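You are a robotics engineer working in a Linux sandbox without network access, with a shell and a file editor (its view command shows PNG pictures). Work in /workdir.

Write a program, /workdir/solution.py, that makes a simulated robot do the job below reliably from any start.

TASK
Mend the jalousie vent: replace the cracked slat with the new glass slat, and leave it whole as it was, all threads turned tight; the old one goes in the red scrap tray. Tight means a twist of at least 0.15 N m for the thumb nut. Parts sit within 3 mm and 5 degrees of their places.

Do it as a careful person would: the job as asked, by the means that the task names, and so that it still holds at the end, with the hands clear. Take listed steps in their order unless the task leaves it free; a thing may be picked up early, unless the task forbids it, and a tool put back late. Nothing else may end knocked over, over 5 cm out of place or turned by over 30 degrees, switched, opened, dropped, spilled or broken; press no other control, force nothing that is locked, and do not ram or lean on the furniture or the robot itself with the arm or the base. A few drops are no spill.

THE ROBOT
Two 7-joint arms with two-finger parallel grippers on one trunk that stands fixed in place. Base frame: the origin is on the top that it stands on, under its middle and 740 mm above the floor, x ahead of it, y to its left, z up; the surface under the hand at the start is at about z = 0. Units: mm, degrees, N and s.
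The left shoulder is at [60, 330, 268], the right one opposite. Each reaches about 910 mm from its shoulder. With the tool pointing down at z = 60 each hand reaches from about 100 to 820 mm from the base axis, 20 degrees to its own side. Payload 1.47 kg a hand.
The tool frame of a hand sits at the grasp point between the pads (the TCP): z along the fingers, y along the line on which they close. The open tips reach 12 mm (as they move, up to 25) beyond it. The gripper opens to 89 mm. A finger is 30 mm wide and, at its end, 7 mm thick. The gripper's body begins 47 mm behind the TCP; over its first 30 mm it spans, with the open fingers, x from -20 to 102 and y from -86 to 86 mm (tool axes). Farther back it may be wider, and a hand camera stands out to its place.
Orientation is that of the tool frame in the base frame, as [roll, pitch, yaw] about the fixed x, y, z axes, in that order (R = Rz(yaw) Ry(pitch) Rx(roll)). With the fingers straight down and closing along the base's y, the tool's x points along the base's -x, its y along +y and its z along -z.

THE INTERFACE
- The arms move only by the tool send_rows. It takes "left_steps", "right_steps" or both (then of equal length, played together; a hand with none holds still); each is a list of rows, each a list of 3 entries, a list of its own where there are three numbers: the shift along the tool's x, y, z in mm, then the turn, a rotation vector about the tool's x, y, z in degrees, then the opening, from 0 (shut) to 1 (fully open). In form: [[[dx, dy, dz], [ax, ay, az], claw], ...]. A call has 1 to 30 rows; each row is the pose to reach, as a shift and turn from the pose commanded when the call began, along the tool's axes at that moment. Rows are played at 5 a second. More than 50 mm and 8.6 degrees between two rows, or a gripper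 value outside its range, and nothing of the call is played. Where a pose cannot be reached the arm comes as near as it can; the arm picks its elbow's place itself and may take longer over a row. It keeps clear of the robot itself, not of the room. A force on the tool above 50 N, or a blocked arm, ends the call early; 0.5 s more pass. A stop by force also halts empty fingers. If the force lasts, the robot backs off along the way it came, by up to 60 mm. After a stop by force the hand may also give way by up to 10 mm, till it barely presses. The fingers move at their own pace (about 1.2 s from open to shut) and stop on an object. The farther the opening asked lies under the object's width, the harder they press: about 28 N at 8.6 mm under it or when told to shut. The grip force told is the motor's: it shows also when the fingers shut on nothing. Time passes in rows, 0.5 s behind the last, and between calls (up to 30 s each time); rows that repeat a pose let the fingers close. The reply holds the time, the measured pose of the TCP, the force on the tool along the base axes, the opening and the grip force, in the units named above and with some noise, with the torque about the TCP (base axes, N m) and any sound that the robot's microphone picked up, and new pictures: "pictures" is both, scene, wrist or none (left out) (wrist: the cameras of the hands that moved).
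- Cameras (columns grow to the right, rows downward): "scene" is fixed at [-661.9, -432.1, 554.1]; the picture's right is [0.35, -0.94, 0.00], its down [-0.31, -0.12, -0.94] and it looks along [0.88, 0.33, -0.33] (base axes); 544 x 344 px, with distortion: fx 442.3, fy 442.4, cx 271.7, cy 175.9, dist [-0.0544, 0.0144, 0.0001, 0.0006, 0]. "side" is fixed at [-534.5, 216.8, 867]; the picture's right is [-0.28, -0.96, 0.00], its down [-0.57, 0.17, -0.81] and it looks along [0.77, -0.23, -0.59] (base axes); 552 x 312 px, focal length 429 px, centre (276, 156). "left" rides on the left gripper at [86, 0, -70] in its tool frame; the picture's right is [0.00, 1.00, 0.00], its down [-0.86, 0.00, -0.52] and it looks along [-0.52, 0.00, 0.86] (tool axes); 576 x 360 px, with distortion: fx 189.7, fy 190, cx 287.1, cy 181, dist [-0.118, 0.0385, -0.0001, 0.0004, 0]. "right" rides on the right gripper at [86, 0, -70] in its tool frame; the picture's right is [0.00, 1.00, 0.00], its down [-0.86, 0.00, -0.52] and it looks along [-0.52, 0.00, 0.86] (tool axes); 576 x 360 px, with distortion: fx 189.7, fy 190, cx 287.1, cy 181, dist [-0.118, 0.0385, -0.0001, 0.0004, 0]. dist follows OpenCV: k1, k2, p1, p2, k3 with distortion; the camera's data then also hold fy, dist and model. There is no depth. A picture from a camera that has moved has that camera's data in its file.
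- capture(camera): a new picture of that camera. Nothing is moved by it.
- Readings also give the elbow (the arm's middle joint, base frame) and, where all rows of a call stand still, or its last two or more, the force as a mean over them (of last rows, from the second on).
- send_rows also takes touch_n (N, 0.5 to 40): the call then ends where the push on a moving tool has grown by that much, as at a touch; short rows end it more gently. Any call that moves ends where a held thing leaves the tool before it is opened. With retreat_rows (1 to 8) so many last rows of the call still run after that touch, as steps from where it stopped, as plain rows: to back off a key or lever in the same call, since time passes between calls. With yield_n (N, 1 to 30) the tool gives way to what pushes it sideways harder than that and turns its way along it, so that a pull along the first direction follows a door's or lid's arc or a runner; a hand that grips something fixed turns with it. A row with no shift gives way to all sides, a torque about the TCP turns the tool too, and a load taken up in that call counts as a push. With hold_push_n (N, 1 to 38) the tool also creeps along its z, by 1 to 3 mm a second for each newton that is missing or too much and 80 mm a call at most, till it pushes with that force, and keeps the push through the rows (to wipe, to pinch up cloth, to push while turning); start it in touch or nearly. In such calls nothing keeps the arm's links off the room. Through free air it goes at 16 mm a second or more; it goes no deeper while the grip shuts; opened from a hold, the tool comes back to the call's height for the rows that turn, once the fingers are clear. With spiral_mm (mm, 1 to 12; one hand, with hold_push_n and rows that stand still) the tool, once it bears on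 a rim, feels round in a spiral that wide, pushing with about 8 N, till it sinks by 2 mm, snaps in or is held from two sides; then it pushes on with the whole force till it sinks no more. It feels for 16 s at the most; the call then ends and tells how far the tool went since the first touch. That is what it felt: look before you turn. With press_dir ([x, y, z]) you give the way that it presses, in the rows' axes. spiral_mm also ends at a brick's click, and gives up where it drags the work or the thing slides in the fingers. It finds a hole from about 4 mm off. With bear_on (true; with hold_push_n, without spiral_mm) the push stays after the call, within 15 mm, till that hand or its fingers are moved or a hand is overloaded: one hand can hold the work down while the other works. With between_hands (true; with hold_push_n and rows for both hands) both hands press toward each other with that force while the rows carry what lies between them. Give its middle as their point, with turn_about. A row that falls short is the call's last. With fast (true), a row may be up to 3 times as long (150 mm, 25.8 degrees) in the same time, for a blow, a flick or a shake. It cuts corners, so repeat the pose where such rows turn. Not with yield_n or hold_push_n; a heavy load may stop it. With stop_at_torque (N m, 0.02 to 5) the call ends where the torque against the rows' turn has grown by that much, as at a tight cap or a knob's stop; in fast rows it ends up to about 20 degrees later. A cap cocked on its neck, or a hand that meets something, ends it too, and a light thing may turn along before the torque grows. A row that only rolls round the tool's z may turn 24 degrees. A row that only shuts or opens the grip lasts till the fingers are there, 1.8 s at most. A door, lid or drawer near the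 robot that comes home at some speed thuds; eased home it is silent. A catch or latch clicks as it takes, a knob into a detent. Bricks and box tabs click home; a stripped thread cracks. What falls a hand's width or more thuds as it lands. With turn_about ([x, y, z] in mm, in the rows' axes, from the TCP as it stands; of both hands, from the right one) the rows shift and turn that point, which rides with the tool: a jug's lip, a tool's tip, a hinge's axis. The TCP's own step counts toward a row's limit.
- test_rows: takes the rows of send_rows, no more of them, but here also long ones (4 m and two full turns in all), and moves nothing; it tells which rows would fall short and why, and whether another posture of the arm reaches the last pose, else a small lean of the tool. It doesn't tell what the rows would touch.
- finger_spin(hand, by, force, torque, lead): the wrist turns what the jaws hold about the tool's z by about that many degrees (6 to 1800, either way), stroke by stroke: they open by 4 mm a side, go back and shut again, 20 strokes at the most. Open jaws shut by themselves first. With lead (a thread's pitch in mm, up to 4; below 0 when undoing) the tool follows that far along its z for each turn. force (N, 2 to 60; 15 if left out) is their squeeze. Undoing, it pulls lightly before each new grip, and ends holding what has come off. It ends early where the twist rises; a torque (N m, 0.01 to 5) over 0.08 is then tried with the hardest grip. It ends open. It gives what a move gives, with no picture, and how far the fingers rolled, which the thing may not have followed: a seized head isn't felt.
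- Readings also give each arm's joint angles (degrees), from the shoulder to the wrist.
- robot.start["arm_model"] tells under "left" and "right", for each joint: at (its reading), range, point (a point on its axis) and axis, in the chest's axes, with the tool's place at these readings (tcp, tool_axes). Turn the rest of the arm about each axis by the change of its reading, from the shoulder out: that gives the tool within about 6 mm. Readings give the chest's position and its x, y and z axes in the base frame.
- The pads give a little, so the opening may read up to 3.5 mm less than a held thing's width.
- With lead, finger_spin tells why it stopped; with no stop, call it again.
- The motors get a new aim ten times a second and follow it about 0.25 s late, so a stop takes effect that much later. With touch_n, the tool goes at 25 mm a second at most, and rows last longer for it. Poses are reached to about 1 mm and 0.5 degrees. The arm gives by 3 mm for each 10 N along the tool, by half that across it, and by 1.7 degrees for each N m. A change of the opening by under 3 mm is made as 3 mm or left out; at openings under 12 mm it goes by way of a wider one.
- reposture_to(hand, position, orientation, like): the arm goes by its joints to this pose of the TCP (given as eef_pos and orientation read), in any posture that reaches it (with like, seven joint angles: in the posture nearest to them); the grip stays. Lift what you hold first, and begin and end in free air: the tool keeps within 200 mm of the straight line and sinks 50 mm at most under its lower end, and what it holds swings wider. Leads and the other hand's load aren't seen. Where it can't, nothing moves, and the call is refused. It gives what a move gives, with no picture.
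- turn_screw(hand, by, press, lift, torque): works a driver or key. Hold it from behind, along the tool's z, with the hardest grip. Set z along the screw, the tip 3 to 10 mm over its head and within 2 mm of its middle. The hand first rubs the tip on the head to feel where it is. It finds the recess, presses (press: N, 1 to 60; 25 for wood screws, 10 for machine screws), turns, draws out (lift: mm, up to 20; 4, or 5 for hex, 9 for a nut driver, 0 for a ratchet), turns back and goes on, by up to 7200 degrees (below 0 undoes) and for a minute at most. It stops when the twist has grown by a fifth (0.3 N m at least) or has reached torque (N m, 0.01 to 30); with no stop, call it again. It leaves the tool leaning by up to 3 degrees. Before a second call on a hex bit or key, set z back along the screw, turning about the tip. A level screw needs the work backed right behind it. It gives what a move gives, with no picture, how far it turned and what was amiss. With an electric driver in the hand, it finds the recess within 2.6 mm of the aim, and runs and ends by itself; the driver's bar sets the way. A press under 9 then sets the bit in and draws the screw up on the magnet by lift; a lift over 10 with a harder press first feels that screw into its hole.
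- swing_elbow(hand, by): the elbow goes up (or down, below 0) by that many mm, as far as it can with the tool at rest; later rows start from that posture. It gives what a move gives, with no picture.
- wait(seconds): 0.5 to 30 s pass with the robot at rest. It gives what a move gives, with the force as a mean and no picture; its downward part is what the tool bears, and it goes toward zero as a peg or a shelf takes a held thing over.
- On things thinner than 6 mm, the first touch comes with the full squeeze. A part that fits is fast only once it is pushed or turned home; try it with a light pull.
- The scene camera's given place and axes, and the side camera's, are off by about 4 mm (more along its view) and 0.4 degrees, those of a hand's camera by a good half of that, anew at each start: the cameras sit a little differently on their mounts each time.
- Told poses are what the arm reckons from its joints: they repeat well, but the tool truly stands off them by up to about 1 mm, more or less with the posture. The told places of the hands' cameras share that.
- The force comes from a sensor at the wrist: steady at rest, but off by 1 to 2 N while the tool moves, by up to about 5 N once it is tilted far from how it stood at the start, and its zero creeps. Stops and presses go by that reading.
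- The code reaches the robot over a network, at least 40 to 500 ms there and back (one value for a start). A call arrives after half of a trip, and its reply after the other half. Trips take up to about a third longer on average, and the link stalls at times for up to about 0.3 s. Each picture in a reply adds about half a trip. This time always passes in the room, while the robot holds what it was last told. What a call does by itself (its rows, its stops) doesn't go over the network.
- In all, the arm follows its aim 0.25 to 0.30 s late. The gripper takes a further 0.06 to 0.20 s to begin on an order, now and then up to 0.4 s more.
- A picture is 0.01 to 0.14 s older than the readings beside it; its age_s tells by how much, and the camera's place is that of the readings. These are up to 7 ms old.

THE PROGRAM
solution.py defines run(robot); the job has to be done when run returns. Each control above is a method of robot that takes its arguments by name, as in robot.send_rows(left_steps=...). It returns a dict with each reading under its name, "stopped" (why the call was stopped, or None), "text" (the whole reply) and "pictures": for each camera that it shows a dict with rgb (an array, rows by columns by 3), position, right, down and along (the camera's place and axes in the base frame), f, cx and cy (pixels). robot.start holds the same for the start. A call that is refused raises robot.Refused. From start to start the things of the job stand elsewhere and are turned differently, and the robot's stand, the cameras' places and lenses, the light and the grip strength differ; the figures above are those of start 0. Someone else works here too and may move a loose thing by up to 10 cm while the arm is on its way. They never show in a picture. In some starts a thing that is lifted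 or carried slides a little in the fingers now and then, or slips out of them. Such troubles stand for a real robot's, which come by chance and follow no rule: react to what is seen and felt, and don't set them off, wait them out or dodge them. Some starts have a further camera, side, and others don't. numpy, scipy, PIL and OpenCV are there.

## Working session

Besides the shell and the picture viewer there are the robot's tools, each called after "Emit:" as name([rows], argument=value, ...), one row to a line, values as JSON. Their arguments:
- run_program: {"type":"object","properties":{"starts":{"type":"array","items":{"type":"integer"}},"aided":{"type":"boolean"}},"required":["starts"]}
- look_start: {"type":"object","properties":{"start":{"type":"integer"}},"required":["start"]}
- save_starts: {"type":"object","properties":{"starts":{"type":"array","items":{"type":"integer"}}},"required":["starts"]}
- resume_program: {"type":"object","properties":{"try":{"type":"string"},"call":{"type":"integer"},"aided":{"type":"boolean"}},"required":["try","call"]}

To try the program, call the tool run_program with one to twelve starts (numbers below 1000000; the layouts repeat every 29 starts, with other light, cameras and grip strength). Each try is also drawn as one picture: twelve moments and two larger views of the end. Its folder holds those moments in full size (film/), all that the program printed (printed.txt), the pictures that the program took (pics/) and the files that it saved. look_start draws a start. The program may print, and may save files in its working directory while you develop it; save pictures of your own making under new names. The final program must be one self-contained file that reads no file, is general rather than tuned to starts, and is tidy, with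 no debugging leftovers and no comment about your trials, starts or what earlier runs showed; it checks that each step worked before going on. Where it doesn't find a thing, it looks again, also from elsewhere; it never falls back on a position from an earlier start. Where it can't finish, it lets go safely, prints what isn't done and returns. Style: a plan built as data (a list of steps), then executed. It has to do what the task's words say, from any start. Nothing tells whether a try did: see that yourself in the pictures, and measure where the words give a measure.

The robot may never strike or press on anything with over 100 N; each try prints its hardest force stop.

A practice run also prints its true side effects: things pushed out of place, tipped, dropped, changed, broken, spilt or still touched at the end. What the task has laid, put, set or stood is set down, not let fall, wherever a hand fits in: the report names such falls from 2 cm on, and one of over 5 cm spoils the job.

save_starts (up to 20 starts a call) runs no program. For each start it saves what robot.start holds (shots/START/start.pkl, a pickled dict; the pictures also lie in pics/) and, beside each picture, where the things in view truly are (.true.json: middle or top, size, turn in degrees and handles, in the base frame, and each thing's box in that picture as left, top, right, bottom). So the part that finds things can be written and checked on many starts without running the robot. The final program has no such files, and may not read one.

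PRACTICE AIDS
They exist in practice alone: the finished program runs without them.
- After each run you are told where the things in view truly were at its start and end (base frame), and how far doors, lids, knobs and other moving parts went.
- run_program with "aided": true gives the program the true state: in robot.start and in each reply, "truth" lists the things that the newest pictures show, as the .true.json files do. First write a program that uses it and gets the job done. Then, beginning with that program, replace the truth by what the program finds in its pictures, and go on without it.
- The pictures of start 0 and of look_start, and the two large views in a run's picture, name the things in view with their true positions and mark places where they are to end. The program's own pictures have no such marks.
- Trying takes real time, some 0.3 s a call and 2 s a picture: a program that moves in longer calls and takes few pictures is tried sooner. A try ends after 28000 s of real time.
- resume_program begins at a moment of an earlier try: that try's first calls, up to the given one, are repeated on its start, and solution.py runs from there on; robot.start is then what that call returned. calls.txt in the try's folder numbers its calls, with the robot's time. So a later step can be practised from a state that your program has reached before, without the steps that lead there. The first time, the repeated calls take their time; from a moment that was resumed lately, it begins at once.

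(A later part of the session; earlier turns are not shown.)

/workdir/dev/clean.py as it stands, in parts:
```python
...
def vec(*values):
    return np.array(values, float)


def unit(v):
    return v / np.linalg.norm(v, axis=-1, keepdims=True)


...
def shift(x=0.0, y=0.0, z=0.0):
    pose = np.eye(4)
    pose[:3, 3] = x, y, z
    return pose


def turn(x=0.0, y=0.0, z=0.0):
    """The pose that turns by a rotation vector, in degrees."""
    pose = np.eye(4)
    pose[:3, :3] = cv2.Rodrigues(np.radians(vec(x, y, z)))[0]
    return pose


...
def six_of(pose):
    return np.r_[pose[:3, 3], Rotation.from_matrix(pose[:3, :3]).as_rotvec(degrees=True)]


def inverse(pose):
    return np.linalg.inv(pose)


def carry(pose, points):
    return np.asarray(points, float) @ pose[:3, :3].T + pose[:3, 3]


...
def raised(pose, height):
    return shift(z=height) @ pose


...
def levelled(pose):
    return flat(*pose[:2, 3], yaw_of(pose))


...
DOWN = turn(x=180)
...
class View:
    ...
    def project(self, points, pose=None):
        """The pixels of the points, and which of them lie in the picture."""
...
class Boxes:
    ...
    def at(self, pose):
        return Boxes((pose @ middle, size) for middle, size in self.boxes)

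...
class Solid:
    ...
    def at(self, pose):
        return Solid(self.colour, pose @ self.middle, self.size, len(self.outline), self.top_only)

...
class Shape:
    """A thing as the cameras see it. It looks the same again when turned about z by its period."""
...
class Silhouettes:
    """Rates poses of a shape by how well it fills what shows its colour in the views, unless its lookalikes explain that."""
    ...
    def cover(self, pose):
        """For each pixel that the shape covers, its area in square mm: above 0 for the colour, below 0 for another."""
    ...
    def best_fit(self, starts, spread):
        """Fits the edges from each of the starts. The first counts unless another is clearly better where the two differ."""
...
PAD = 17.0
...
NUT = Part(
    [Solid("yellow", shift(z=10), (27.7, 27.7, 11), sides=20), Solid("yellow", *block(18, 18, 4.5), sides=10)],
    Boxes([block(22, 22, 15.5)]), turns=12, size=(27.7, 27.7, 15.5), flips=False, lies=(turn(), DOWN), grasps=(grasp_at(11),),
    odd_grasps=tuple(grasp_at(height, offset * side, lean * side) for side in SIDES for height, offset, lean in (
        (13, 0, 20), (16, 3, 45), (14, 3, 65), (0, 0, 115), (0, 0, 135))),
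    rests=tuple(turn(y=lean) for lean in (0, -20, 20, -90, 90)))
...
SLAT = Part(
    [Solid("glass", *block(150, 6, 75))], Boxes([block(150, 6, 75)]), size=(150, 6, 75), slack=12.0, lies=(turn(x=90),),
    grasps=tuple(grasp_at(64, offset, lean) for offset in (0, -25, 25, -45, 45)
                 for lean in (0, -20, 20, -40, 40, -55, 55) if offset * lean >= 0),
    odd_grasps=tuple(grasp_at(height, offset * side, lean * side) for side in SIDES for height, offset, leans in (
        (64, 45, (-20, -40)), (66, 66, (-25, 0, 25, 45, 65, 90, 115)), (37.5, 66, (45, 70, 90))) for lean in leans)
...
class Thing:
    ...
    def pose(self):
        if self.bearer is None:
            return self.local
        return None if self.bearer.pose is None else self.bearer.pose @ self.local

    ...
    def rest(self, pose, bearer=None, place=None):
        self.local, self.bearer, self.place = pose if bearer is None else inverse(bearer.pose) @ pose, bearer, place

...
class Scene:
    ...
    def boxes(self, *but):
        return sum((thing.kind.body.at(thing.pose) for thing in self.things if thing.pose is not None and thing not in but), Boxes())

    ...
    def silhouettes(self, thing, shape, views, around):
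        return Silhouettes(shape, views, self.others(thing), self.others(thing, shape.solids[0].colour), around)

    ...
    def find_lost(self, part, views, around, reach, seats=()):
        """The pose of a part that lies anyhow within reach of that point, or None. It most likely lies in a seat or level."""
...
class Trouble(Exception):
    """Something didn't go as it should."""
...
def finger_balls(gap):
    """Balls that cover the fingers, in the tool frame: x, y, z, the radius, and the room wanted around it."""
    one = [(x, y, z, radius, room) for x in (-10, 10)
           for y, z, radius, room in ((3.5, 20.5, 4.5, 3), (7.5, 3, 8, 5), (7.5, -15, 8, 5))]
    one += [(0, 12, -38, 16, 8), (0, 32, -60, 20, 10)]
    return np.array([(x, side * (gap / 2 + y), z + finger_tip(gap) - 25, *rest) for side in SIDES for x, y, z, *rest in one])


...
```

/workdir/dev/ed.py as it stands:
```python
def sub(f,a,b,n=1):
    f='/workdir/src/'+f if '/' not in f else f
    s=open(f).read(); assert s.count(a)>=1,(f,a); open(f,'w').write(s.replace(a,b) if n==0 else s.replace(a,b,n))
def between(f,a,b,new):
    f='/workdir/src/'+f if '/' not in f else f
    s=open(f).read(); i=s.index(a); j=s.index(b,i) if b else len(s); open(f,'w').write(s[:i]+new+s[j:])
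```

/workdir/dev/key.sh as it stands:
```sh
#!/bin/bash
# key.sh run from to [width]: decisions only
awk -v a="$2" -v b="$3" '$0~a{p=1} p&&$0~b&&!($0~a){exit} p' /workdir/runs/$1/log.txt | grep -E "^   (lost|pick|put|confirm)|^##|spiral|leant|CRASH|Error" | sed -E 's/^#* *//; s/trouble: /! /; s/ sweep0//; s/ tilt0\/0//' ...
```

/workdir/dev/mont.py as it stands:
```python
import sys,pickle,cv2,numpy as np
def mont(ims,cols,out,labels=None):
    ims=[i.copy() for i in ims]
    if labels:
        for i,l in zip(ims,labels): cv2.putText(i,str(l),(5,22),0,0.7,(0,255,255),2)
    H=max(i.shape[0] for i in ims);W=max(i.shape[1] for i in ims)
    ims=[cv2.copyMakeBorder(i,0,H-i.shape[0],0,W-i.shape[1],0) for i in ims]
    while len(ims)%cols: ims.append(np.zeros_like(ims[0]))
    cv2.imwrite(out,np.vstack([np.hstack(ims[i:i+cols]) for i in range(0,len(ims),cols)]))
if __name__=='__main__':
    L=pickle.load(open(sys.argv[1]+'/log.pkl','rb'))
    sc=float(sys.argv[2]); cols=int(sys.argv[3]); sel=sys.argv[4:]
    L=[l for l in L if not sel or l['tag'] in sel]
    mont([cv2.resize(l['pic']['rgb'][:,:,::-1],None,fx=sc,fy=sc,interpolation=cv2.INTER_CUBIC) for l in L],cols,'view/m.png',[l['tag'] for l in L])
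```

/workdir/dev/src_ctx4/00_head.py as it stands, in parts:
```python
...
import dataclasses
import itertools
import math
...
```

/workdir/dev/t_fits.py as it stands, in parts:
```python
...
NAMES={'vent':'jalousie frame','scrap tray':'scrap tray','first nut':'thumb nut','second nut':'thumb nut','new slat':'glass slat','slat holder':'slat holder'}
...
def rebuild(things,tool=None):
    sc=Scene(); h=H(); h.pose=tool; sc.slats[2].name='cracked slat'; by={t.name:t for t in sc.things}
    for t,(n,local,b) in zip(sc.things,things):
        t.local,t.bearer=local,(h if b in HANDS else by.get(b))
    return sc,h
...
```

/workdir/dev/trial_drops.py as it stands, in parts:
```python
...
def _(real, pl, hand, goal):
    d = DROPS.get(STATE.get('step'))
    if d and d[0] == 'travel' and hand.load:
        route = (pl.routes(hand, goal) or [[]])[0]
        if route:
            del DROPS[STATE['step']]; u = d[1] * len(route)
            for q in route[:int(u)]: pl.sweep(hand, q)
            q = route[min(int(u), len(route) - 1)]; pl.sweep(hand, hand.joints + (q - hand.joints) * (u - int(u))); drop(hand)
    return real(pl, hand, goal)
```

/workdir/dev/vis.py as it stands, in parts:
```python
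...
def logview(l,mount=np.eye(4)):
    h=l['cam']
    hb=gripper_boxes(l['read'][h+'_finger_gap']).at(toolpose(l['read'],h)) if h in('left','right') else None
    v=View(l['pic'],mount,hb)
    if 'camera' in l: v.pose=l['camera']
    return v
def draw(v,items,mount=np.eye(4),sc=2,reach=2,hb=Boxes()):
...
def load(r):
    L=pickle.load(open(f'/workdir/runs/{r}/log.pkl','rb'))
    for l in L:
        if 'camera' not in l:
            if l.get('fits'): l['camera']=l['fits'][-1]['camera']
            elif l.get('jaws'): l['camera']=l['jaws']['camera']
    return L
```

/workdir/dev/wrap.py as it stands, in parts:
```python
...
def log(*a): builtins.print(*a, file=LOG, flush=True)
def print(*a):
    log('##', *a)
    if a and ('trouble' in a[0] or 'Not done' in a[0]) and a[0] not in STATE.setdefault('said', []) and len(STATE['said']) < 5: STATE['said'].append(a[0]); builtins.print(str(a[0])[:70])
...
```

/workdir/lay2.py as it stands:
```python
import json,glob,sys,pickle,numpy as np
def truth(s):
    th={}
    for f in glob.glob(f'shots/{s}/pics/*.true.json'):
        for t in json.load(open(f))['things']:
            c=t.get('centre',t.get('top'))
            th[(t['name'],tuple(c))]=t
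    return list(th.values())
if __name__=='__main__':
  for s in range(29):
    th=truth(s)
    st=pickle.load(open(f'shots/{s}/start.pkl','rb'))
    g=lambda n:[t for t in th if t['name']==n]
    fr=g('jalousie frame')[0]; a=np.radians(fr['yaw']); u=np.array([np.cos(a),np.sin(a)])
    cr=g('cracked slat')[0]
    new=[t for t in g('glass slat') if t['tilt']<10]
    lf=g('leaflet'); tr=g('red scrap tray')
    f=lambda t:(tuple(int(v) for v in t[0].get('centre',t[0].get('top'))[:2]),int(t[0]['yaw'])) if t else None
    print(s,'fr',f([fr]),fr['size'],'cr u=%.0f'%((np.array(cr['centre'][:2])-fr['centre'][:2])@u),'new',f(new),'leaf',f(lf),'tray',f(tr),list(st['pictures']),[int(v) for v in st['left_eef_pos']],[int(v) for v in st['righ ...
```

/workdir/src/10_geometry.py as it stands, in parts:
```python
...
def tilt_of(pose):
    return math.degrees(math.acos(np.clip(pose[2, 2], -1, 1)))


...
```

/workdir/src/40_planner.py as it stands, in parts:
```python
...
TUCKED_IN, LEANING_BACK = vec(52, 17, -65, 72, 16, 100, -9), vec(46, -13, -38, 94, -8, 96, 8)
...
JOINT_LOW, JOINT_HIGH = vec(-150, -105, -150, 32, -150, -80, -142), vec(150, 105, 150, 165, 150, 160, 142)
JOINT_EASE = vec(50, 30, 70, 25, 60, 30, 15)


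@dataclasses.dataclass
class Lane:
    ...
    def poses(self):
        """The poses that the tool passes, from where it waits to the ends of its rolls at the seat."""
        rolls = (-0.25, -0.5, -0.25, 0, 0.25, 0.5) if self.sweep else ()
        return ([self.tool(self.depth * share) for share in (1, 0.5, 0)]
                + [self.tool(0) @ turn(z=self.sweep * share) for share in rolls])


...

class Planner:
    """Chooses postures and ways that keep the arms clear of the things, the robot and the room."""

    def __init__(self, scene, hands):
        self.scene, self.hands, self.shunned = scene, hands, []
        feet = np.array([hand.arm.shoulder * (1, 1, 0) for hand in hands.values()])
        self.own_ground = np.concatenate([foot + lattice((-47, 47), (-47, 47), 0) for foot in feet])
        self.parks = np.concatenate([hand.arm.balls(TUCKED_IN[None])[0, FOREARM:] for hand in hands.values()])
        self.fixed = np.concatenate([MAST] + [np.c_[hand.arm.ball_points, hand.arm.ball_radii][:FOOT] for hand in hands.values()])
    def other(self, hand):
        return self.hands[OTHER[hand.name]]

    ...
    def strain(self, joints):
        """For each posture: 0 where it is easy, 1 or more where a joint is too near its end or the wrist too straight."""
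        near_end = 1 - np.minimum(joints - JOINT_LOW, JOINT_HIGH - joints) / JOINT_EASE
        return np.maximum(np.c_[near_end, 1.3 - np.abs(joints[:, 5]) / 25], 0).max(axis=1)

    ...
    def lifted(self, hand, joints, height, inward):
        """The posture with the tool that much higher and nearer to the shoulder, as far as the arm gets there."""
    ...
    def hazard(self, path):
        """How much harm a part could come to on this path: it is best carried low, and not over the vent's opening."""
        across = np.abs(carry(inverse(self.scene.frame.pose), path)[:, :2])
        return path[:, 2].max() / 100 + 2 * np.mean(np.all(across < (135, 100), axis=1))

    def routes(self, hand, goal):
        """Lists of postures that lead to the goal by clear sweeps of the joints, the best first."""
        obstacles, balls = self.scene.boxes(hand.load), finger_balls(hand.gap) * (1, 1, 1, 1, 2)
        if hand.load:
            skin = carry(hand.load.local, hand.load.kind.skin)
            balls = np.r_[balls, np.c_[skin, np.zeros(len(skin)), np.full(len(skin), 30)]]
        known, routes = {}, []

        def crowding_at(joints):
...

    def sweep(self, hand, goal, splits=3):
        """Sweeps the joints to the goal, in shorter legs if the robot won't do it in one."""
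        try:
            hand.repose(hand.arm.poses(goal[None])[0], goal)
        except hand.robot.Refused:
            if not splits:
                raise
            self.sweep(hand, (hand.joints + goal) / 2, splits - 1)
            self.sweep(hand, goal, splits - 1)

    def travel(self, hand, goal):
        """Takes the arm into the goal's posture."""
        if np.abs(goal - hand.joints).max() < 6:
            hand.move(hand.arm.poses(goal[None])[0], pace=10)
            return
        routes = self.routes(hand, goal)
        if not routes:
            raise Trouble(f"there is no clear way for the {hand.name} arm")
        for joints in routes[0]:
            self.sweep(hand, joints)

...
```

```bash
cd /workdir && cat dev/pics.py dev/t_fits.py | cut -c1-200 | head -50; for r in 65 60 63; do echo == $r; grep -E "^   lost|FORCED|neither|^   pick|^   put" runs/018_start$r/log.txt | uniq -c | tail -7 | cut -c1-150; done
```

```text
# pics.py run tag... : montage of logged pictures
import sys; sys.path.insert(0,'/workdir/dev')
from vis import *
L={l['tag']:l for l in load(sys.argv[1])}
ims=[]
for t in sys.argv[2:]:
    if t not in L: print('no',t,[k for k in L if abs(int(k)-int(t))<8]); continue
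    im=L[t]['pic']['rgb'][:,:,::-1].astype(np.uint8).copy(); im=cv2.resize(im,(576,360)); cv2.putText(im,t,(4,16),0,.55,(0,255,255),1); ims.append(im)
while len(ims)%2: ims.append(ims[0]*0)
cv2.imwrite('/workdir/view/m.png',np.vstack([np.hstack(ims[i:i+2]) for i in range(0,len(ims),2)]))
# replays logged fits with the current code
import sys; sys.path.insert(0,'/workdir/dev')
from vis import *
NAMES={'vent':'jalousie frame','scrap tray':'scrap tray','first nut':'thumb nut','second nut':'thumb nut','new slat':'glass slat','slat holder':'slat holder'}
class H: pass
def rebuild(things,tool=None):
    sc=Scene(); h=H(); h.pose=tool; sc.slats[2].name='cracked slat'; by={t.name:t for t in sc.things}
    for t,(n,local,b) in zip(sc.things,things):
        t.local,t.bearer=local,(h if b in HANDS else by.get(b))
    return sc,h
def err(T,thing,pose):
    c=[t for t in T if t['name']==NAMES.get(thing.name,thing.name)]
    if not c: return np.full(4,np.nan)
    mid=carry(pose,(0,0,{NUT:8,BAR:6,SLAT:37.5}.get(thing.kind,0))); t=min(c,key=lambda t:np.linalg.norm(np.subtract(t['centre'],mid)))
    e=np.r_[mid-t['centre'],wrap(yaw_of(pose)-t['yaw'],90)*(thing.kind is not NUT)]
    if not isinstance(thing.kind,Part): e[2]=0
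    return e
def one(r):
    out=[]; things=None
    for l in load(r):
        if l['cam'] not in HANDS or not l.get('truth'): continue
        tool=toolpose(l['read'],l['cam']); v=None
        for f in l.get('fits',[])[:1]:
            things=f['things']; seat=np.array_equal(f['spread'],IN_SEAT)
            if not(seat or np.array_equal(f['spread'],CLOSE_BY)): continue
            sc,h=rebuild(things,tool); t=sc[f['name']]; v=logview(l); e0=err(l['truth'],t,t.pose if seat else f['start']); t0=time.time()
            if seat:
                if np.abs(e0).max()>6: continue
                g=sc.confirm(t,v); pose=g.pose
            else:
                got=[]; real=Fit.convincing
                Fit.convincing=property(lambda s:got.append(s) or real.fget(s))
                t.local=f['start']; sc.follow(t,[v],far=len(l['fits'])>1 or np.abs(e0).max()>3); Fit.convincing=real; g=got[-1]; pose=g.pose
            out.append((r,l['tag'],t.name.replace('first ','').replace('second ','')+(' seat' if seat else ''),e0,err(l['truth'],t,f['pose']),err(l['truth'],t,pose),g.support,g.fill,g.area,g.convincin
        j=l.get('jaws')
        if j and things:
            sc,h=rebuild(things,tool); t=sc[j['name']]; h.pose=j['tool']
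            for o in sc.things:
                if o.bearer is h and o is not t: o.rest(None)
            t.rest(j['before'],h); v=v or logview(l); got=[]; real=Fit.convincing; t0=time.time()
== 65
      1    pick keeper bar from Posts by right cost0.0 grasp[-62 0 28 -0 -0 180] way[-0.0 -0.0 1.0] sweep0
      1    put keeper bar in Table cost1.6 seat[191.2 151.0 0.0 170.8] tilt0 sweep0
      1    pick cracked slat from Clips by right cost0.1 grasp[-31 0 80 -0 -20 -0] way[0.4 -0.3 0.9] sweep0
      1 ## FORCED DROP cracked slat [531.5 -87.6 85.4]
      1    lost@199 cracked slat [535.1 -88.6 31.8 -129.7] s0.38 n107 f0.40 a2114 err[2.1 1.4 0.8 -0.7] tilt39/39
      1    lost@206 cracked slat [535.3 -88.6 31.9 50.3] s0.26 n57 f0.14 a699 NO err[2.3 1.4 0.9 -0.7] tilt39/38
     11 ##   trouble: neither hand can take the cracked slat
== 60
      1    lost@630 second nut [572.2 -365.4 10.9 -169.3] s0.79 n132 f0.86 a593 err[2.2 -3.4 -2.9 -0.0] tilt90/1
      1    lost@637 second nut [572.3 -365.7 10.5 -107.5] s0.80 n139 f0.90 a707 err[2.3 -3.7 -3.3 0.0] tilt90/0
      1    pick second nut from Table by right cost1.2 grasp[0 0 28 -0 0 0] way[0.0 0.0 1.0] sweep0
      1    put second nut in Stud cost2.7 seat[549.0 -234.7 92.5 -69.3] tilt0 sweep168
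      1    lost@683 second nut [560.6 -268.7 15.9 -35.1] s0.54 n42 f0.74 a225 err[-1.4 2.3 8.2 0.0] tilt0/0
      1    lost@690 second nut [561.7 -270.8 9.1 147.1] s0.78 n100 f0.86 a378 err[-0.3 0.2 1.3 0.0] tilt0/0
      8 ##   trouble: neither hand can take the second nut
== 63
      1    pick first nut from Stud by left cost0.5 grasp[0 0 28 -0 0 0] way[0.0 0.0 1.0] sweep240
      1    put first nut in Table cost0.8 seat[185.9 -146.5 0.0 34.1] tilt0 sweep0
      1 ## FORCED DROP first nut [188.7 -145.7 68.1]
      1    lost@87 first nut [227.5 -174.3 7.1 102.3] s0.58 n213 f0.97 a454 err[1.5 0.7 -1.2 0.0] tilt180/179
      1    lost@94 first nut [226.9 -173.9 7.9 -88.7] s0.57 n209 f0.98 a519 err[0.9 1.1 -0.3 -0.0] tilt180/180
      1    pick first nut from Anywhere by left cost0.6 grasp[12 0 -12 -0 135 0] way[-0.0 0.1 1.0] sweep0
     23    put first nut in Table None
```

```bash
cd /workdir && python3 - <<'E'
import sys; sys.path.insert(0,'/workdir/dev')
from vis import *
ims=[]
for r,tags in (('018_start65',['202','206']),('018_start60',['637','690'])):
    L={l['tag']:l for l in load(r)}
    for t in tags: ims.append(cv2.resize(L[t]['pic']['rgb'][:,:,::-1].astype(np.uint8),(576,360)))
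cv2.imwrite('view/m.png',np.vstack([np.hstack(ims[:2]),np.hstack(ims[2:])]))
E
```

```text
(no output)
```

View /workdir/view/m.png

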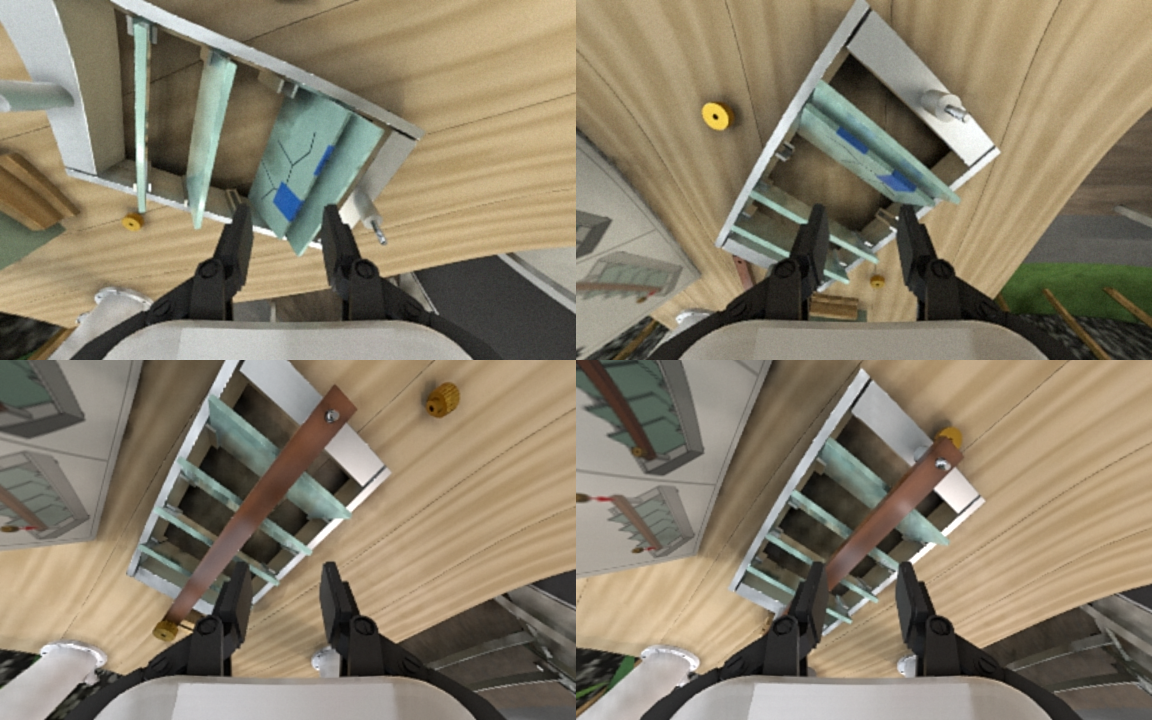

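```bash
cd /workdir && cp -r src dev/src_ctx6 && python3 - <<'E'
import sys; sys.path.insert(0,'dev')
from ed import *
between('40_planner.py','    def routes(self','    def sweep(self','''    def route(self, hand, goal):
        """The postures that lead to the goal by clear sweeps of the joints, or None."""
        obstacles, balls = self.scene.boxes(hand.load), finger_balls(hand.gap) * (1, 1, 1, 1, 2)
        if hand.load:
            skin = carry(hand.load.local, hand.load.kind.skin)
            balls = np.r_[balls, np.c_[skin, np.zeros(len(skin)), np.full(len(skin), 30)]]

        def crowding_at(joints):
            return self.crowding(hand, np.array(joints), balls, obstacles, self.other(hand).joints)

        @functools.lru_cache(maxsize=None)
        def leg_cost(first, second):
            joints = np.linspace(stops[first], stops[second], 6 + int(np.abs(stops[second] - stops[first]).max() / 4))
            crowding, tools = crowding_at(joints), hand.arm.poses(joints)[:, :3, 3]
            wide = np.linalg.norm(tools - np.linspace(tools[0], tools[-1], len(tools)), axis=1).max() > 170
            low = tools[:, 2].min() < tools[[0, -1], 2].min() - 35
            ends = crowding[[0, -1]].max(axis=0)
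            blocked = np.any(crowding > np.maximum(0.6, ends + np.r_[np.full(len(ends) - 1, 0.05), 0.1]))
            cost = 10 * np.max(crowding - ends) + np.sum(ends ** 2) + (self.hazard(tools) if hand.load else 0)
            return math.inf if wide or low or blocked else cost

        stops, random = [hand.joints, goal], np.random.default_rng(len(self.shunned))
        batches = [[self.lifted(hand, end, *lift) for end in stops for lift in LIFTS] + [TUCKED_IN]]
        for count in (60, 150):
            shares = np.clip(random.uniform(-0.5, 1.5, (count, 1)), 0, 1)
            batches.append(hand.joints + shares * (goal - hand.joints) + random.normal(0, 16, (count, 7)))
        most = np.r_[np.full(crowding_at(stops).shape[1] - 1, 0.6), max(0.6, crowding_at(stops)[:, -1].max() + 0.03)]
        for batch in map(np.array, batches):
            stops += list(batch[np.all(crowding_at(batch) < most, axis=1) & (self.strain(batch) < max(1, *self.strain(np.array(stops))))])
            chain = cheapest_chain(len(stops), leg_cost)
            if chain:
                return [stops[k] for k in chain[1:]]
        return None

''')
sub('40_planner.py','''        routes = self.routes(hand, goal)
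        if not routes:
            raise Trouble(f"there is no clear way for the {hand.name} arm")
        for joints in routes[0]:
''','''        route = self.route(hand, goal)
        if not route:
            self.shunned.append((hand, goal))
            raise Trouble(f"there is no clear way for the {hand.name} arm")
        for joints in route:
''')
sub('40_planner.py','''class Planner:''','''def cheapest_chain(count, leg_cost):
    """The chain of stops from number 0 to number 1 that costs least, or None. A leg costs 1 more than leg_cost tells."""
    passed, queue = set(), [(1.0, True, (0,))]
    while queue:
        cost, priced, chain = heapq.heappop(queue)
        if chain[-1] in passed or cost == math.inf:
            continue
        if not priced:
            heapq.heappush(queue, (cost + leg_cost(*chain[-2:]), True, chain))
        elif chain[-1] == 1:
            return chain
        else:
            passed.add(chain[-1])
            for stop in set(range(count)) - passed:
                heapq.heappush(queue, (cost + (stop != 1), False, chain + (stop,)))
    return None


class Planner:''')
sub('40_planner.py','''JOINT_EASE = vec(50, 30, 70, 25, 60, 30, 15)
''','''JOINT_EASE = vec(50, 30, 70, 25, 60, 30, 15)
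# Where the tool may stop on its way: so far above either end, and so much nearer to the shoulder.
LIFTS = (35, 0), (70, 0), (150, 0), (100, 90), (220, 60), (120, -70)
''')
sub('/workdir/dev/trial_drops.py',"route = (pl.routes(hand, goal) or [[]])[0]","route = pl.route(hand, goal)")
E
cat src/00_head.py; sed -i 's/^import itertools/import functools\nimport heapq\nimport itertools/' src/00_head.py; ./build.sh dev; (timeout 570 python3 dev/t_plan.py > /tmp/plan.txt 2>&1; cut -c1-11 /tmp/plan.txt | tr '\n' ';'; grep FAIL /tmp/plan.txt)
```

```text
"""Mend the jalousie vent: swap the cracked slat for the new one and fasten the keeper bar again."""
import dataclasses
import itertools
import math

import cv2
import numpy as np
from scipy import ndimage, spatial
from scipy.spatial.transform import Rotation
1983 solution.py
smoke ok
 0 19s 28 v; 1 33s 35 v; 2 16s 35 v; 3 19s 44 v; 4 24s 35 v; 5 15s 34 v; 6 16s 35 v; 7 17s 34 v; 8 18s 37 v; 9 14s 36 v;10 16s 37 v;11 16s 30 v;12 16s 32 v;13 25s 37 v;14 15s 31 v;15 16s 26 v;16 17s 30 v;17 14s 40 v;18 15s 30 v;19 17s 31 v;20 14s 36 v;21 16s 30 v;22 14s 34 v;23 14s 35 v;24 16s 34 v;25 18s 33 v;26 27s 36 v;27 18s 30 v;28 19s 31 v;
```

```bash
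cd /workdir && cat > dev/t_two.py <<'E'
# two-view in-jaws fit on logged pictures
import sys; sys.path.insert(0,'/workdir/dev')
from vis import *
from t_fits import rebuild, NAMES
ims=[]
for r in sorted(x for x in os.listdir('/workdir/runs') if x.startswith(sys.argv[1])):
    L=load(r)
    for a,b in zip(L,L[1:]):
        if not(a.get('jaws') and b.get('other')): continue
        j=a['jaws']; sc,h=rebuild(a['things'],j['tool']); part=sc[j['name']]; part.rest(j['before'],h)
        va,vb=logview(a),logview(b); vb.hidden_by=vb.hidden_by+va.hidden_by
        T=[t for t in (a['truth'] or [])+(b['truth'] or []) if t['name']==NAMES.get(part.name,part.name)]
        mid=lambda P:(P@SLAT.middle)[:3,3]
        if not T: continue
        t=min(T,key=lambda t:np.linalg.norm(t['centre']-mid(part.pose)))
        e=lambda P:((mid(P)-t['centre'])@P[:3,:3])
        pads=h.pose@shift(z=PAD); grip=inverse(pads)@part.pose; shape=Shape([s.at(grip) for s in SLAT.solids])
        out=[]
        for views in ([va],[va,vb]):
            f=sc.silhouettes(part,shape,views,pads[:3,3]).best_fit([pads@shift(x=x) for x in (0,-16,-8,8,16)],vec(3,.2,3,.2,4,.2))
            out.append('%s r%.1f s%.2f n%d'%(np.round(e(f.pose@grip),1),six_of(inverse(pads)@f.pose)[4],f.support,f.agreeing))
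        way=vb.pose[:3,3]-mid(part.pose)
        print(r[-2:],a['tag'],part.name[:3],np.round(e(part.pose),1),'|',' | '.join(out),'d%.0f face%.2f'%(np.linalg.norm(way),abs(unit(way)@part.pose[:3,1])))
        if part.name=='new slat': ims.append(draw(vb,[(shape,f.pose)],sc=1))
ims=ims[::max(1,len(ims)//4)][:4]
cv2.imwrite('/workdir/view/m.png',np.vstack([np.hstack(ims[:2]),np.hstack(ims[2:4])]))
E
python3 dev/t_two.py 018
```

```text
60 292 cra [-1.3 -0.5  0.1] | [-0.1 -0.6  0.9] r1.4 s0.97 n38 | [-0.1 -0.6  0.9] r1.4 s0.97 n38 d779 face0.00
60 296 cra [ 0.5 -0.6  0.9] | [ 0.  -0.4  1.5] r0.5 s0.97 n37 | [ 0.  -0.4  1.5] r0.5 s0.97 n37 d812 face0.06
60 370 new [-0.5 -0.6 -0.5] | [-0.2 -1.1  0.7] r0.8 s0.40 n32 | [-2.  -0.9 -1.2] r-0.4 s0.39 n70 d652 face0.56
60 374 new [-0.1 -0.7 -0.3] | [ 0.  -0.9 -0.2] r0.5 s0.43 n38 | [-0.1 -0.9 -0.6] r0.3 s0.43 n76 d668 face0.55
61 292 cra [ 0.5 -0.3 -0.2] | [ 0.6 -0.   0.9] r-0.2 s0.57 n49 | [ 0.6 -0.   0.9] r-0.2 s0.57 n49 d962 face0.21
61 296 cra [0.6 0.1 0.6] | [0.4 0.1 1.8] r1.3 s0.50 n43 | [0.4 0.1 1.8] r1.3 s0.50 n43 d986 face0.16
61 409 new [-1.  0.  0.] | [-1.3  0.1  0.6] r-0.4 s0.71 n12 | [-1.9  0.1  1.5] r1.3 s0.53 n61 d730 face0.65
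61 413 new [-0.7 -0.5 -0.5] | [-1.  -0.5 -0.2] r-0.3 s0.55 n9 | [-1.3 -0.5  0.1] r0.6 s0.55 n53 d741 face0.64
67 264 cra [-0.1  0.8  0.4] | [-0.8  0.3  0.5] r0.6 s0.37 n19 | [-0.8  0.3  0.5] r0.6 s0.45 n32 d584 face0.27
```

```bash
cd /workdir && python3 - <<'E'
import sys; sys.path.insert(0,'/workdir/dev')
from vis import *
ims=[]
for r,tags in (('018_start60',['370','371']),('018_start61',['409','410'])):
    L={l['tag']:l for l in load(r)}
    for t in tags: ims.append(cv2.resize(L[t]['pic']['rgb'][:,:,::-1].astype(np.uint8),(576,360)))
cv2.imwrite('view/m.png',np.vstack([np.hstack(ims[:2]),np.hstack(ims[2:])]))
E
dev/key.sh 017_start77 "fit the new" "zzzz" 110 | head -12; grep -E "jaws@" runs/017_start77/log.txt | tail -26 | head -8 | cut -c1-150
```

```text
fit the new slat
pick new slat from Holder by left cost0.0 grasp[59 0 74 -0 55 0] way[0.0 0.0 1.0] sweep70
put new slat in Clips cost0.0 seat[276.1 196.1 12.6 14.3] tilt31
! the new slat stops 34 mm short of its seat
put new slat in Clips cost0.4 seat[276.7 196.7 12.1 14.4] tilt31
! the new slat stops 39 mm short of its seat
put new slat in Clips cost0.5 seat[277.1 196.7 12.4 14.2] tilt31
! the new slat stops 38 mm short of its seat
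put new slat in Clips cost1.5 seat[277.4 197.5 12.4 14.4] tilt31
! the new slat stops 38 mm short of its seat
put new slat in Clips cost1.8 seat[277.2 196.8 12.4 14.3] tilt31
! the new slat stops 38 mm short of its seat
   jaws@174 cracked slat d[-12.9 0.0 4.2 0.0 0.5 -0.0] s0.39 n31 f0.78 a780 err[-11.9 7.5 2.6 0.7] tilt52/52
   jaws@204 new slat d[-0.8 -0.1 0.7 -0.1 0.5 -0.1] s0.35 n12 f0.73 a469 err[-1.1 -1.8 3.2 0.4] tilt31/31
   jaws@207 new slat d[-0.1 -0.1 0.1 -0.0 -0.0 -0.0] s0.40 n14 f0.79 a537 err[-1.2 -1.6 3.5 -0.0] tilt31/31
   jaws@215 new slat d[-0.1 -0.1 -0.2 -0.1 0.2 -0.0] s0.43 n15 f0.75 a478 err[-1.1 -1.6 3.8 -0.4] tilt31/31
   jaws@218 new slat d[1.2 -0.1 -0.5 -0.0 -1.3 -0.0] s0.49 n17 f0.86 a590 err[-1.0 -1.5 3.2 -0.8] tilt31/31
   jaws@227 new slat d[1.0 -0.1 -1.3 -0.0 -0.3 -0.0] s0.77 n27 f0.77 a509 err[-0.6 -4.1 6.3 -0.8] tilt32/31
   jaws@230 new slat d[0.8 0.0 -0.7 0.0 -0.4 0.0] s0.71 n27 f0.78 a536 err[-1.0 -2.9 5.4 -0.2] tilt32/31
   jaws@238 new slat d[1.0 0.0 -0.5 0.0 -0.8 -0.0] s0.75 n26 f0.78 a503 err[0.2 -3.4 5.2 -1.1] tilt32/31
```

View /workdir/view/m.png

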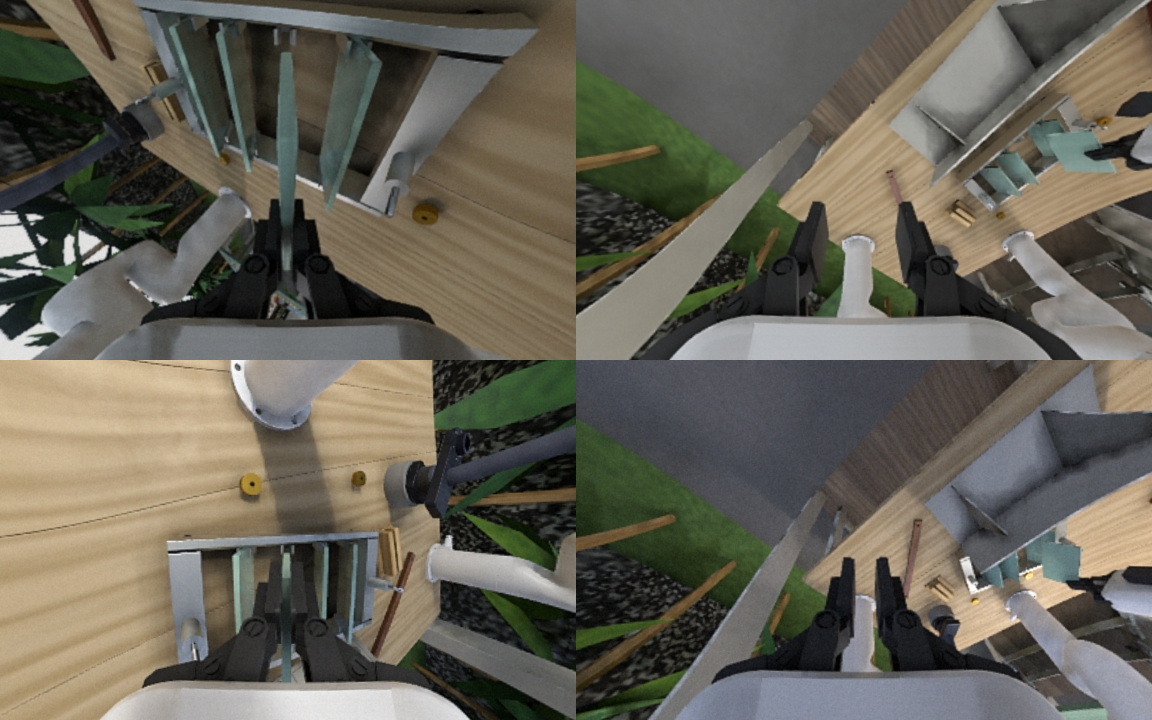

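```bash
cd /workdir && cat > dev/t_lost2.py <<'E'
# t_lost2.py prefix... : replays all find_lost calls, prints errors against truth
import sys; sys.path.insert(0,'/workdir/dev')
from vis import *
from t_fits import rebuild, NAMES
def one(r):
    L=load(r); out=[]; last={}
    for i,l in enumerate(L):
        a=l.get('lost')
        if not a or a['reach']>300: continue
        S=L[i-a['n']+1:i+1]; views=[logview(x) for x in S]; sc,h=rebuild(a['things'],np.eye(4)); part=sc[a['name']]
        T=[t for x in S for t in x['truth'] or [] if t['name']==NAMES.get(a['name'],a['name']) and 'centre' in t]
        seats=list(a['seats'])
        if a['reach']<100 and last.get(a['name']) is not None and 'old' not in sys.argv and not any(np.abs(s-last[a['name']]).max()<3 for s in seats): seats=seats+[last[a['name']]]
        t0=time.process_time(); pose=last[a['name']]=sc.find_lost(part,views,a['around'],a['reach'],seats); dt=time.process_time()-t0
        if pose is None or not T: out.append('%s@%s %s r%d none T%d'%(r[:3]+r[9:],l['tag'],a['name'][-4:],a['reach'],len(T))); continue
        mid=(pose@part.kind.middle)[:3,3]; t=min(T,key=lambda t:np.linalg.norm(t['centre']-mid)); e=mid-t['centre']; tl=tilt_of(pose); tt=t.get('tilt',0)
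        f=(lambda x:x) if part.kind is NUT else (lambda x:min(x,180-x))
        bad=np.linalg.norm(e)>(3 if a['reach']<100 else 10) or abs(f(tl)-f(tt))>7
        out.append(('%s@%s %s r%d e%s z%.0f tilt%d/%d %.0fs'%(r[:3]+r[9:],l['tag'],a['name'][-4:],a['reach'],np.round(e,1),t['centre'][2],tt,tl,dt)) if bad else None)
    return out
if __name__=='__main__':
    from multiprocessing import Pool
    R=sorted(x for x in os.listdir('/workdir/runs') if x.startswith(tuple(sys.argv[1:])) and os.path.exists('/workdir/runs/%s/log.pkl'%x))
    O=sum(Pool(2).map(one,R,1),[]); print(len(O),'calls'); print('\n'.join(o for o in O if o))
E
time timeout 570 python3 dev/t_lost2.py 018 old; sed -n 1,94p src/24_fit.py | grep -nE "^(def|class|[A-Z_]+ =)|convincing" ; grep -n -A4 "def levelled\|def tilt_of\|def yaw_of\|def apart" src/10_geometry.py
```

```text
32 calls
01860@424  bar r80 e[19.  -9.3 -0.3] z84 tilt0/1 9s
01860@596  nut r200 e[ 2.4 -3.7 -2.8] z14 tilt90/0 9s
01860@604  nut r80 e[ 3.6 -5.2 -0.8] z14 tilt90/1 9s
01860@630  nut r200 e[ 2.2 -3.4 -3.1] z14 tilt90/1 9s
01860@637  nut r80 e[ 2.3 -3.7 -3.5] z14 tilt90/0 9s
5:ON_TABLE = vec(15, 15, 0, 0, 0, 8)
6:MOUNT_SPREAD = vec(2.5, 2.5, 3.5, 0.3, 0.3, 0.3)
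9:def evidence(views, colour, points, hidden_by=Boxes()):
21:def search(shape, views, low, high, step, count, blocked=Boxes()):
46:def match_edges(shape, pose, view, camera, hidden_by, reach):
77:class Fit:
87:    def convincing(self):
91:def fit(shape, pose, views, spread=ON_TABLE, reaches=(10, 6, 3, 2), hidden_by=Boxes(), with_mount=False):
71:def yaw_of(pose):
72-    return heading(pose[:3, 0])
73-
74-
75:def levelled(pose):
76-    return flat(*pose[:2, 3], yaw_of(pose))
77-
78-
79:def tilt_of(pose):
80-    return math.degrees(math.acos(np.clip(pose[2, 2], -1, 1)))
81-
82-
83:def apart(first, second):
84-    """The distance and the angle between two poses."""
85-    step = six_of(inverse(first) @ second)
86-    return np.linalg.norm(step[:3]), np.linalg.norm(step[3:])
87-
real	2m30.756s
user	4m50.873s
sys	0m5.728s
```

```bash
cd /workdir && cat > dev/t_lost3.py <<'E'
import sys; sys.path.insert(0,'/workdir/dev')
from vis import *
from t_fits import rebuild, NAMES
def one(r):
    L=load(r); out=[]
    for i,l in enumerate(L):
        a=l.get('lost')
        if not a or a['reach']>300 or sys.argv[2] not in a['name']: continue
        S=L[i-a['n']+1:i+1]; views=[logview(x) for x in S]; sc,h=rebuild(a['things'],np.eye(4)); part=sc[a['name']]
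        T=[t for x in S for t in x['truth'] or [] if t['name']==NAMES.get(a['name'],a['name']) and 'centre' in t]
        got=[]; real=Silhouettes.best_fit
        Silhouettes.best_fit=lambda s,*k:got.append((s,real(s,*k))) or got[-1][1]
        pose=sc.find_lost(part,views,a['around'],a['reach'],[]); Silhouettes.best_fit=real
        s,rough=got[0]; t=min(T,key=lambda t:np.linalg.norm(t['centre']-rough.pose[:3,3]))
        c0=s.cover(rough.pose); txt='%s@%s z%d t%d | rough t%d z%d s%.2f a%d'%(r[9:],l['tag'],t['centre'][2],t['tilt'],tilt_of(rough.pose),rough.pose[2,3],rough.support,rough.area)
        for lie in part.kind.lies:
            g=levelled(rough.pose)@lie; g=raised(g,np.abs(g[2,:3])@part.kind.size/2)
            f=s.best_fit([g],np.abs(g[:3,:3].T@vec(8,8,.7)).tolist()+np.abs(g[:3,:3].T@vec(.3,.3,5)).tolist()) if 0 else s.best_fit([g],np.r_[np.abs(g[:3,:3].T@vec(8,8,.7)),np.abs(g[:3,:3].T@vec(.3,.3,5))])
            txt+=' | s%.2f a%d e%.1f'%(f.support,f.area,np.linalg.norm(f.pose[:3,3]-t['centre']))
        out.append(txt)
    return out
if __name__=='__main__':
    from multiprocessing import Pool
    R=sorted(x for x in os.listdir('/workdir/runs') if x.startswith(sys.argv[1]))
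    print('\n'.join(sum(Pool(2).map(one,R,1),[])))
E
python3 dev/t_lost3.py 018 nut
```

```text
60@144 z106 t0 | rough t164 z110 s0.44 a959 | s0.00 a0 e98.3 | s0.00 a0 e98.3
60@151 z106 t0 | rough t174 z110 s0.55 a572 | s0.00 a-1 e98.3 | s0.00 a0 e98.3
60@596 z14 t90 | rough t137 z13 s0.50 a654 | s0.78 a687 e7.6 | s0.29 a652 e8.4
60@604 z14 t90 | rough t40 z14 s0.57 a272 | s0.46 a318 e6.6 | s0.24 a226 e7.1
60@630 z14 t90 | rough t141 z14 s0.43 a605 | s0.78 a586 e9.0 | s0.53 a579 e11.3
60@637 z14 t90 | rough t145 z12 s0.48 a696 | s0.80 a682 e9.2 | s0.43 a660 e11.7
60@683 z8 t0 | rough t30 z17 s0.48 a225 | s0.62 a233 e0.5 | s0.30 a208 e2.2
60@690 z8 t0 | rough t29 z13 s0.64 a372 | s0.76 a376 e0.0 | s0.37 a360 e1.3
61@91 z106 t0 | rough t153 z111 s0.45 a822 | s0.00 a-7 e98.3 | s0.00 a-5 e98.3
61@98 z106 t0 | rough t49 z108 s0.52 a543 | s0.00 a0 e98.3 | s0.00 a0 e98.3
63@87 z8 t180 | rough t164 z7 s0.53 a448 | s0.71 a439 e1.1 | s0.58 a452 e1.6
63@94 z8 t180 | rough t167 z7 s0.55 a512 | s0.84 a522 e2.7 | s0.58 a520 e1.5
```

```bash
cd /workdir && cat > dev/t_lost3.py <<'E'
import sys; sys.path.insert(0,'/workdir/dev')
from vis import *
from t_fits import rebuild, NAMES
def one(r):
    L=load(r); out=[]
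    for i,l in enumerate(L):
        a=l.get('lost')
        if not a or a['reach']>300 or 'nut' not in a['name']: continue
        S=L[i-a['n']+1:i+1]; views=[logview(x) for x in S]; sc,h=rebuild(a['things'],np.eye(4)); part=sc[a['name']]
        T=[t for x in S for t in x['truth'] or [] if t['name']=='thumb nut' and 'centre' in t]
        t=min(T,key=lambda t:np.linalg.norm(t['centre'][:2]-a['around'][:2])); c=vec(*t['centre'])
        if c[2]>50: continue
        shape=Shape([s.at(inverse(NUT.middle)) for s in NUT.solids]); s=sc.silhouettes(part,shape,views,c)
        txt='%s@%s t%d'%(r[9:],l['tag'],t['tilt']); rows=[]
        for lies in ([turn()],[DOWN],[turn(z=y)@turn(x=90) for y in range(0,360,30)]):
            G=[shift(c[0]+2,c[1]-2,np.abs(g[2,:3])@NUT.size/2)@g for g in lies]
            F=[s.best_fit([g],np.r_[np.abs(g[:3,:3].T)@vec(8,8,.7),np.abs(g[:3,:3].T)@vec(.3,.3,5)]) for g in G]
            f=max(F,key=lambda f:f.area); txt+=' | s%.2f a%d f%.2f e%.1f'%(f.support,f.area,f.fill,np.linalg.norm(f.pose[:3,3]-c))
        ims=[]
        for v in views:
            p=np.rint(v.project(c[None])[0][0]).astype(int); im=cv2.copyMakeBorder(v.rgb[:,:,::-1].astype(np.uint8),24,24,24,24,0)
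            ims.append(cv2.resize(im[p[1]:p[1]+48,p[0]:p[0]+48],(144,144),interpolation=cv2.INTER_CUBIC))
        out.append((txt,np.vstack(ims)))
    return out
if __name__=='__main__':
    from multiprocessing import Pool
    R=sorted(x for x in os.listdir('/workdir/runs') if x.startswith(sys.argv[1]))
    O=sum(Pool(2).map(one,R,1),[]); print('\n'.join(o[0] for o in O)); cv2.imwrite('/workdir/view/m.png',np.hstack([o[1] for o in O][:8]))
E
python3 dev/t_lost3.py 018
```

```text
multiprocessing.pool.RemoteTraceback: 
"""
Traceback (most recent call last):
  File "/workdir/dev/t_lost3.py", line 22, in one
    ims.append(cv2.resize(im[p[1]:p[1]+48,p[0]:p[0]+48],(144,144),interpolation=cv2.INTER_CUBIC))
               ~~~~~~~~~~^^^^^^^^^^^^^^^^^^^^^^^^^^^^^^^^^^^^^^^^^^^^^^^^^^^^^^^^^^^^^^^^^^^^^^^
cv2.error: OpenCV(4.12.0) /io/opencv/modules/imgproc/src/resize.cpp:4208: error: (-215:Assertion failed) !ssize.empty() in function 'resize'

"""

The above exception was the direct cause of the following exception:

Traceback (most recent call last):
  File "/workdir/dev/t_lost3.py", line 28, in <module>
    O=sum(Pool(2).map(one,R,1),[]); print('\n'.join(o[0] for o in O)); cv2.imwrite('/workdir/view/m.png',np.hstack([o[1] for o in O][:8]))
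          ~~~~~~~~~~~^^^^^^^^^
cv2.error: OpenCV(4.12.0) /io/opencv/modules/imgproc/src/resize.cpp:4208: error: (-215:Assertion failed) !ssize.empty() in function 'resize'
```

View /workdir/view/m.png

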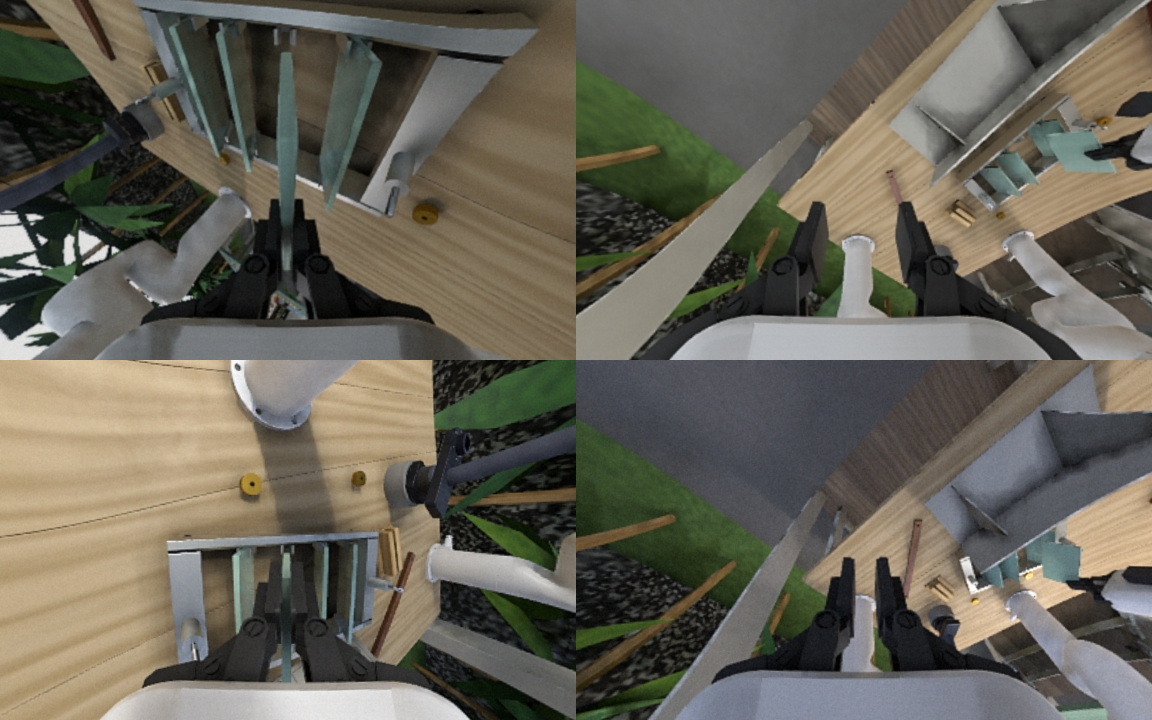

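```bash
cd /workdir && sed -i 's/ims.append(cv2.resize(im\[p\[1\]:p\[1\]+48,p\[0\]:p\[0\]+48\]/ims.append(cv2.resize(cv2.getRectSubPix(im,(48,48),(float(p[0]+24),float(p[1]+24)))/' dev/t_lost3.py && python3 dev/t_lost3.py 018 2>&1 | tail -9
```

```text
60@596 t90 | s0.83 a791 f0.89 e9.4 | s0.47 a778 f0.91 e11.8 | s0.70 a845 f0.99 e1.1
60@604 t90 | s0.45 a330 f0.71 e6.5 | s0.34 a309 f0.68 e5.8 | s0.80 a396 f0.99 e1.8
60@630 t90 | s0.78 a568 f0.88 e8.9 | s0.50 a525 f0.81 e11.8 | s0.73 a608 f0.98 e0.7
60@637 t90 | s0.80 a664 f0.89 e9.2 | s0.44 a653 f0.90 e11.7 | s0.74 a725 f0.98 e0.7
60@683 t0 | s0.60 a278 f0.76 e0.6 | s0.33 a267 f0.74 e1.3 | s0.44 a294 f0.83 e6.2
60@690 t0 | s0.76 a396 f0.87 e0.0 | s0.38 a377 f0.83 e1.3 | s0.49 a369 f0.88 e6.8
63@87 t180 | s0.71 a512 f0.95 e1.0 | s0.58 a515 f0.97 e1.7 | s0.38 a446 f0.94 e5.7
63@94 t180 | s0.82 a515 f0.97 e2.7 | s0.57 a512 f0.97 e1.4 | s0.25 a419 f0.90 e5.6
```

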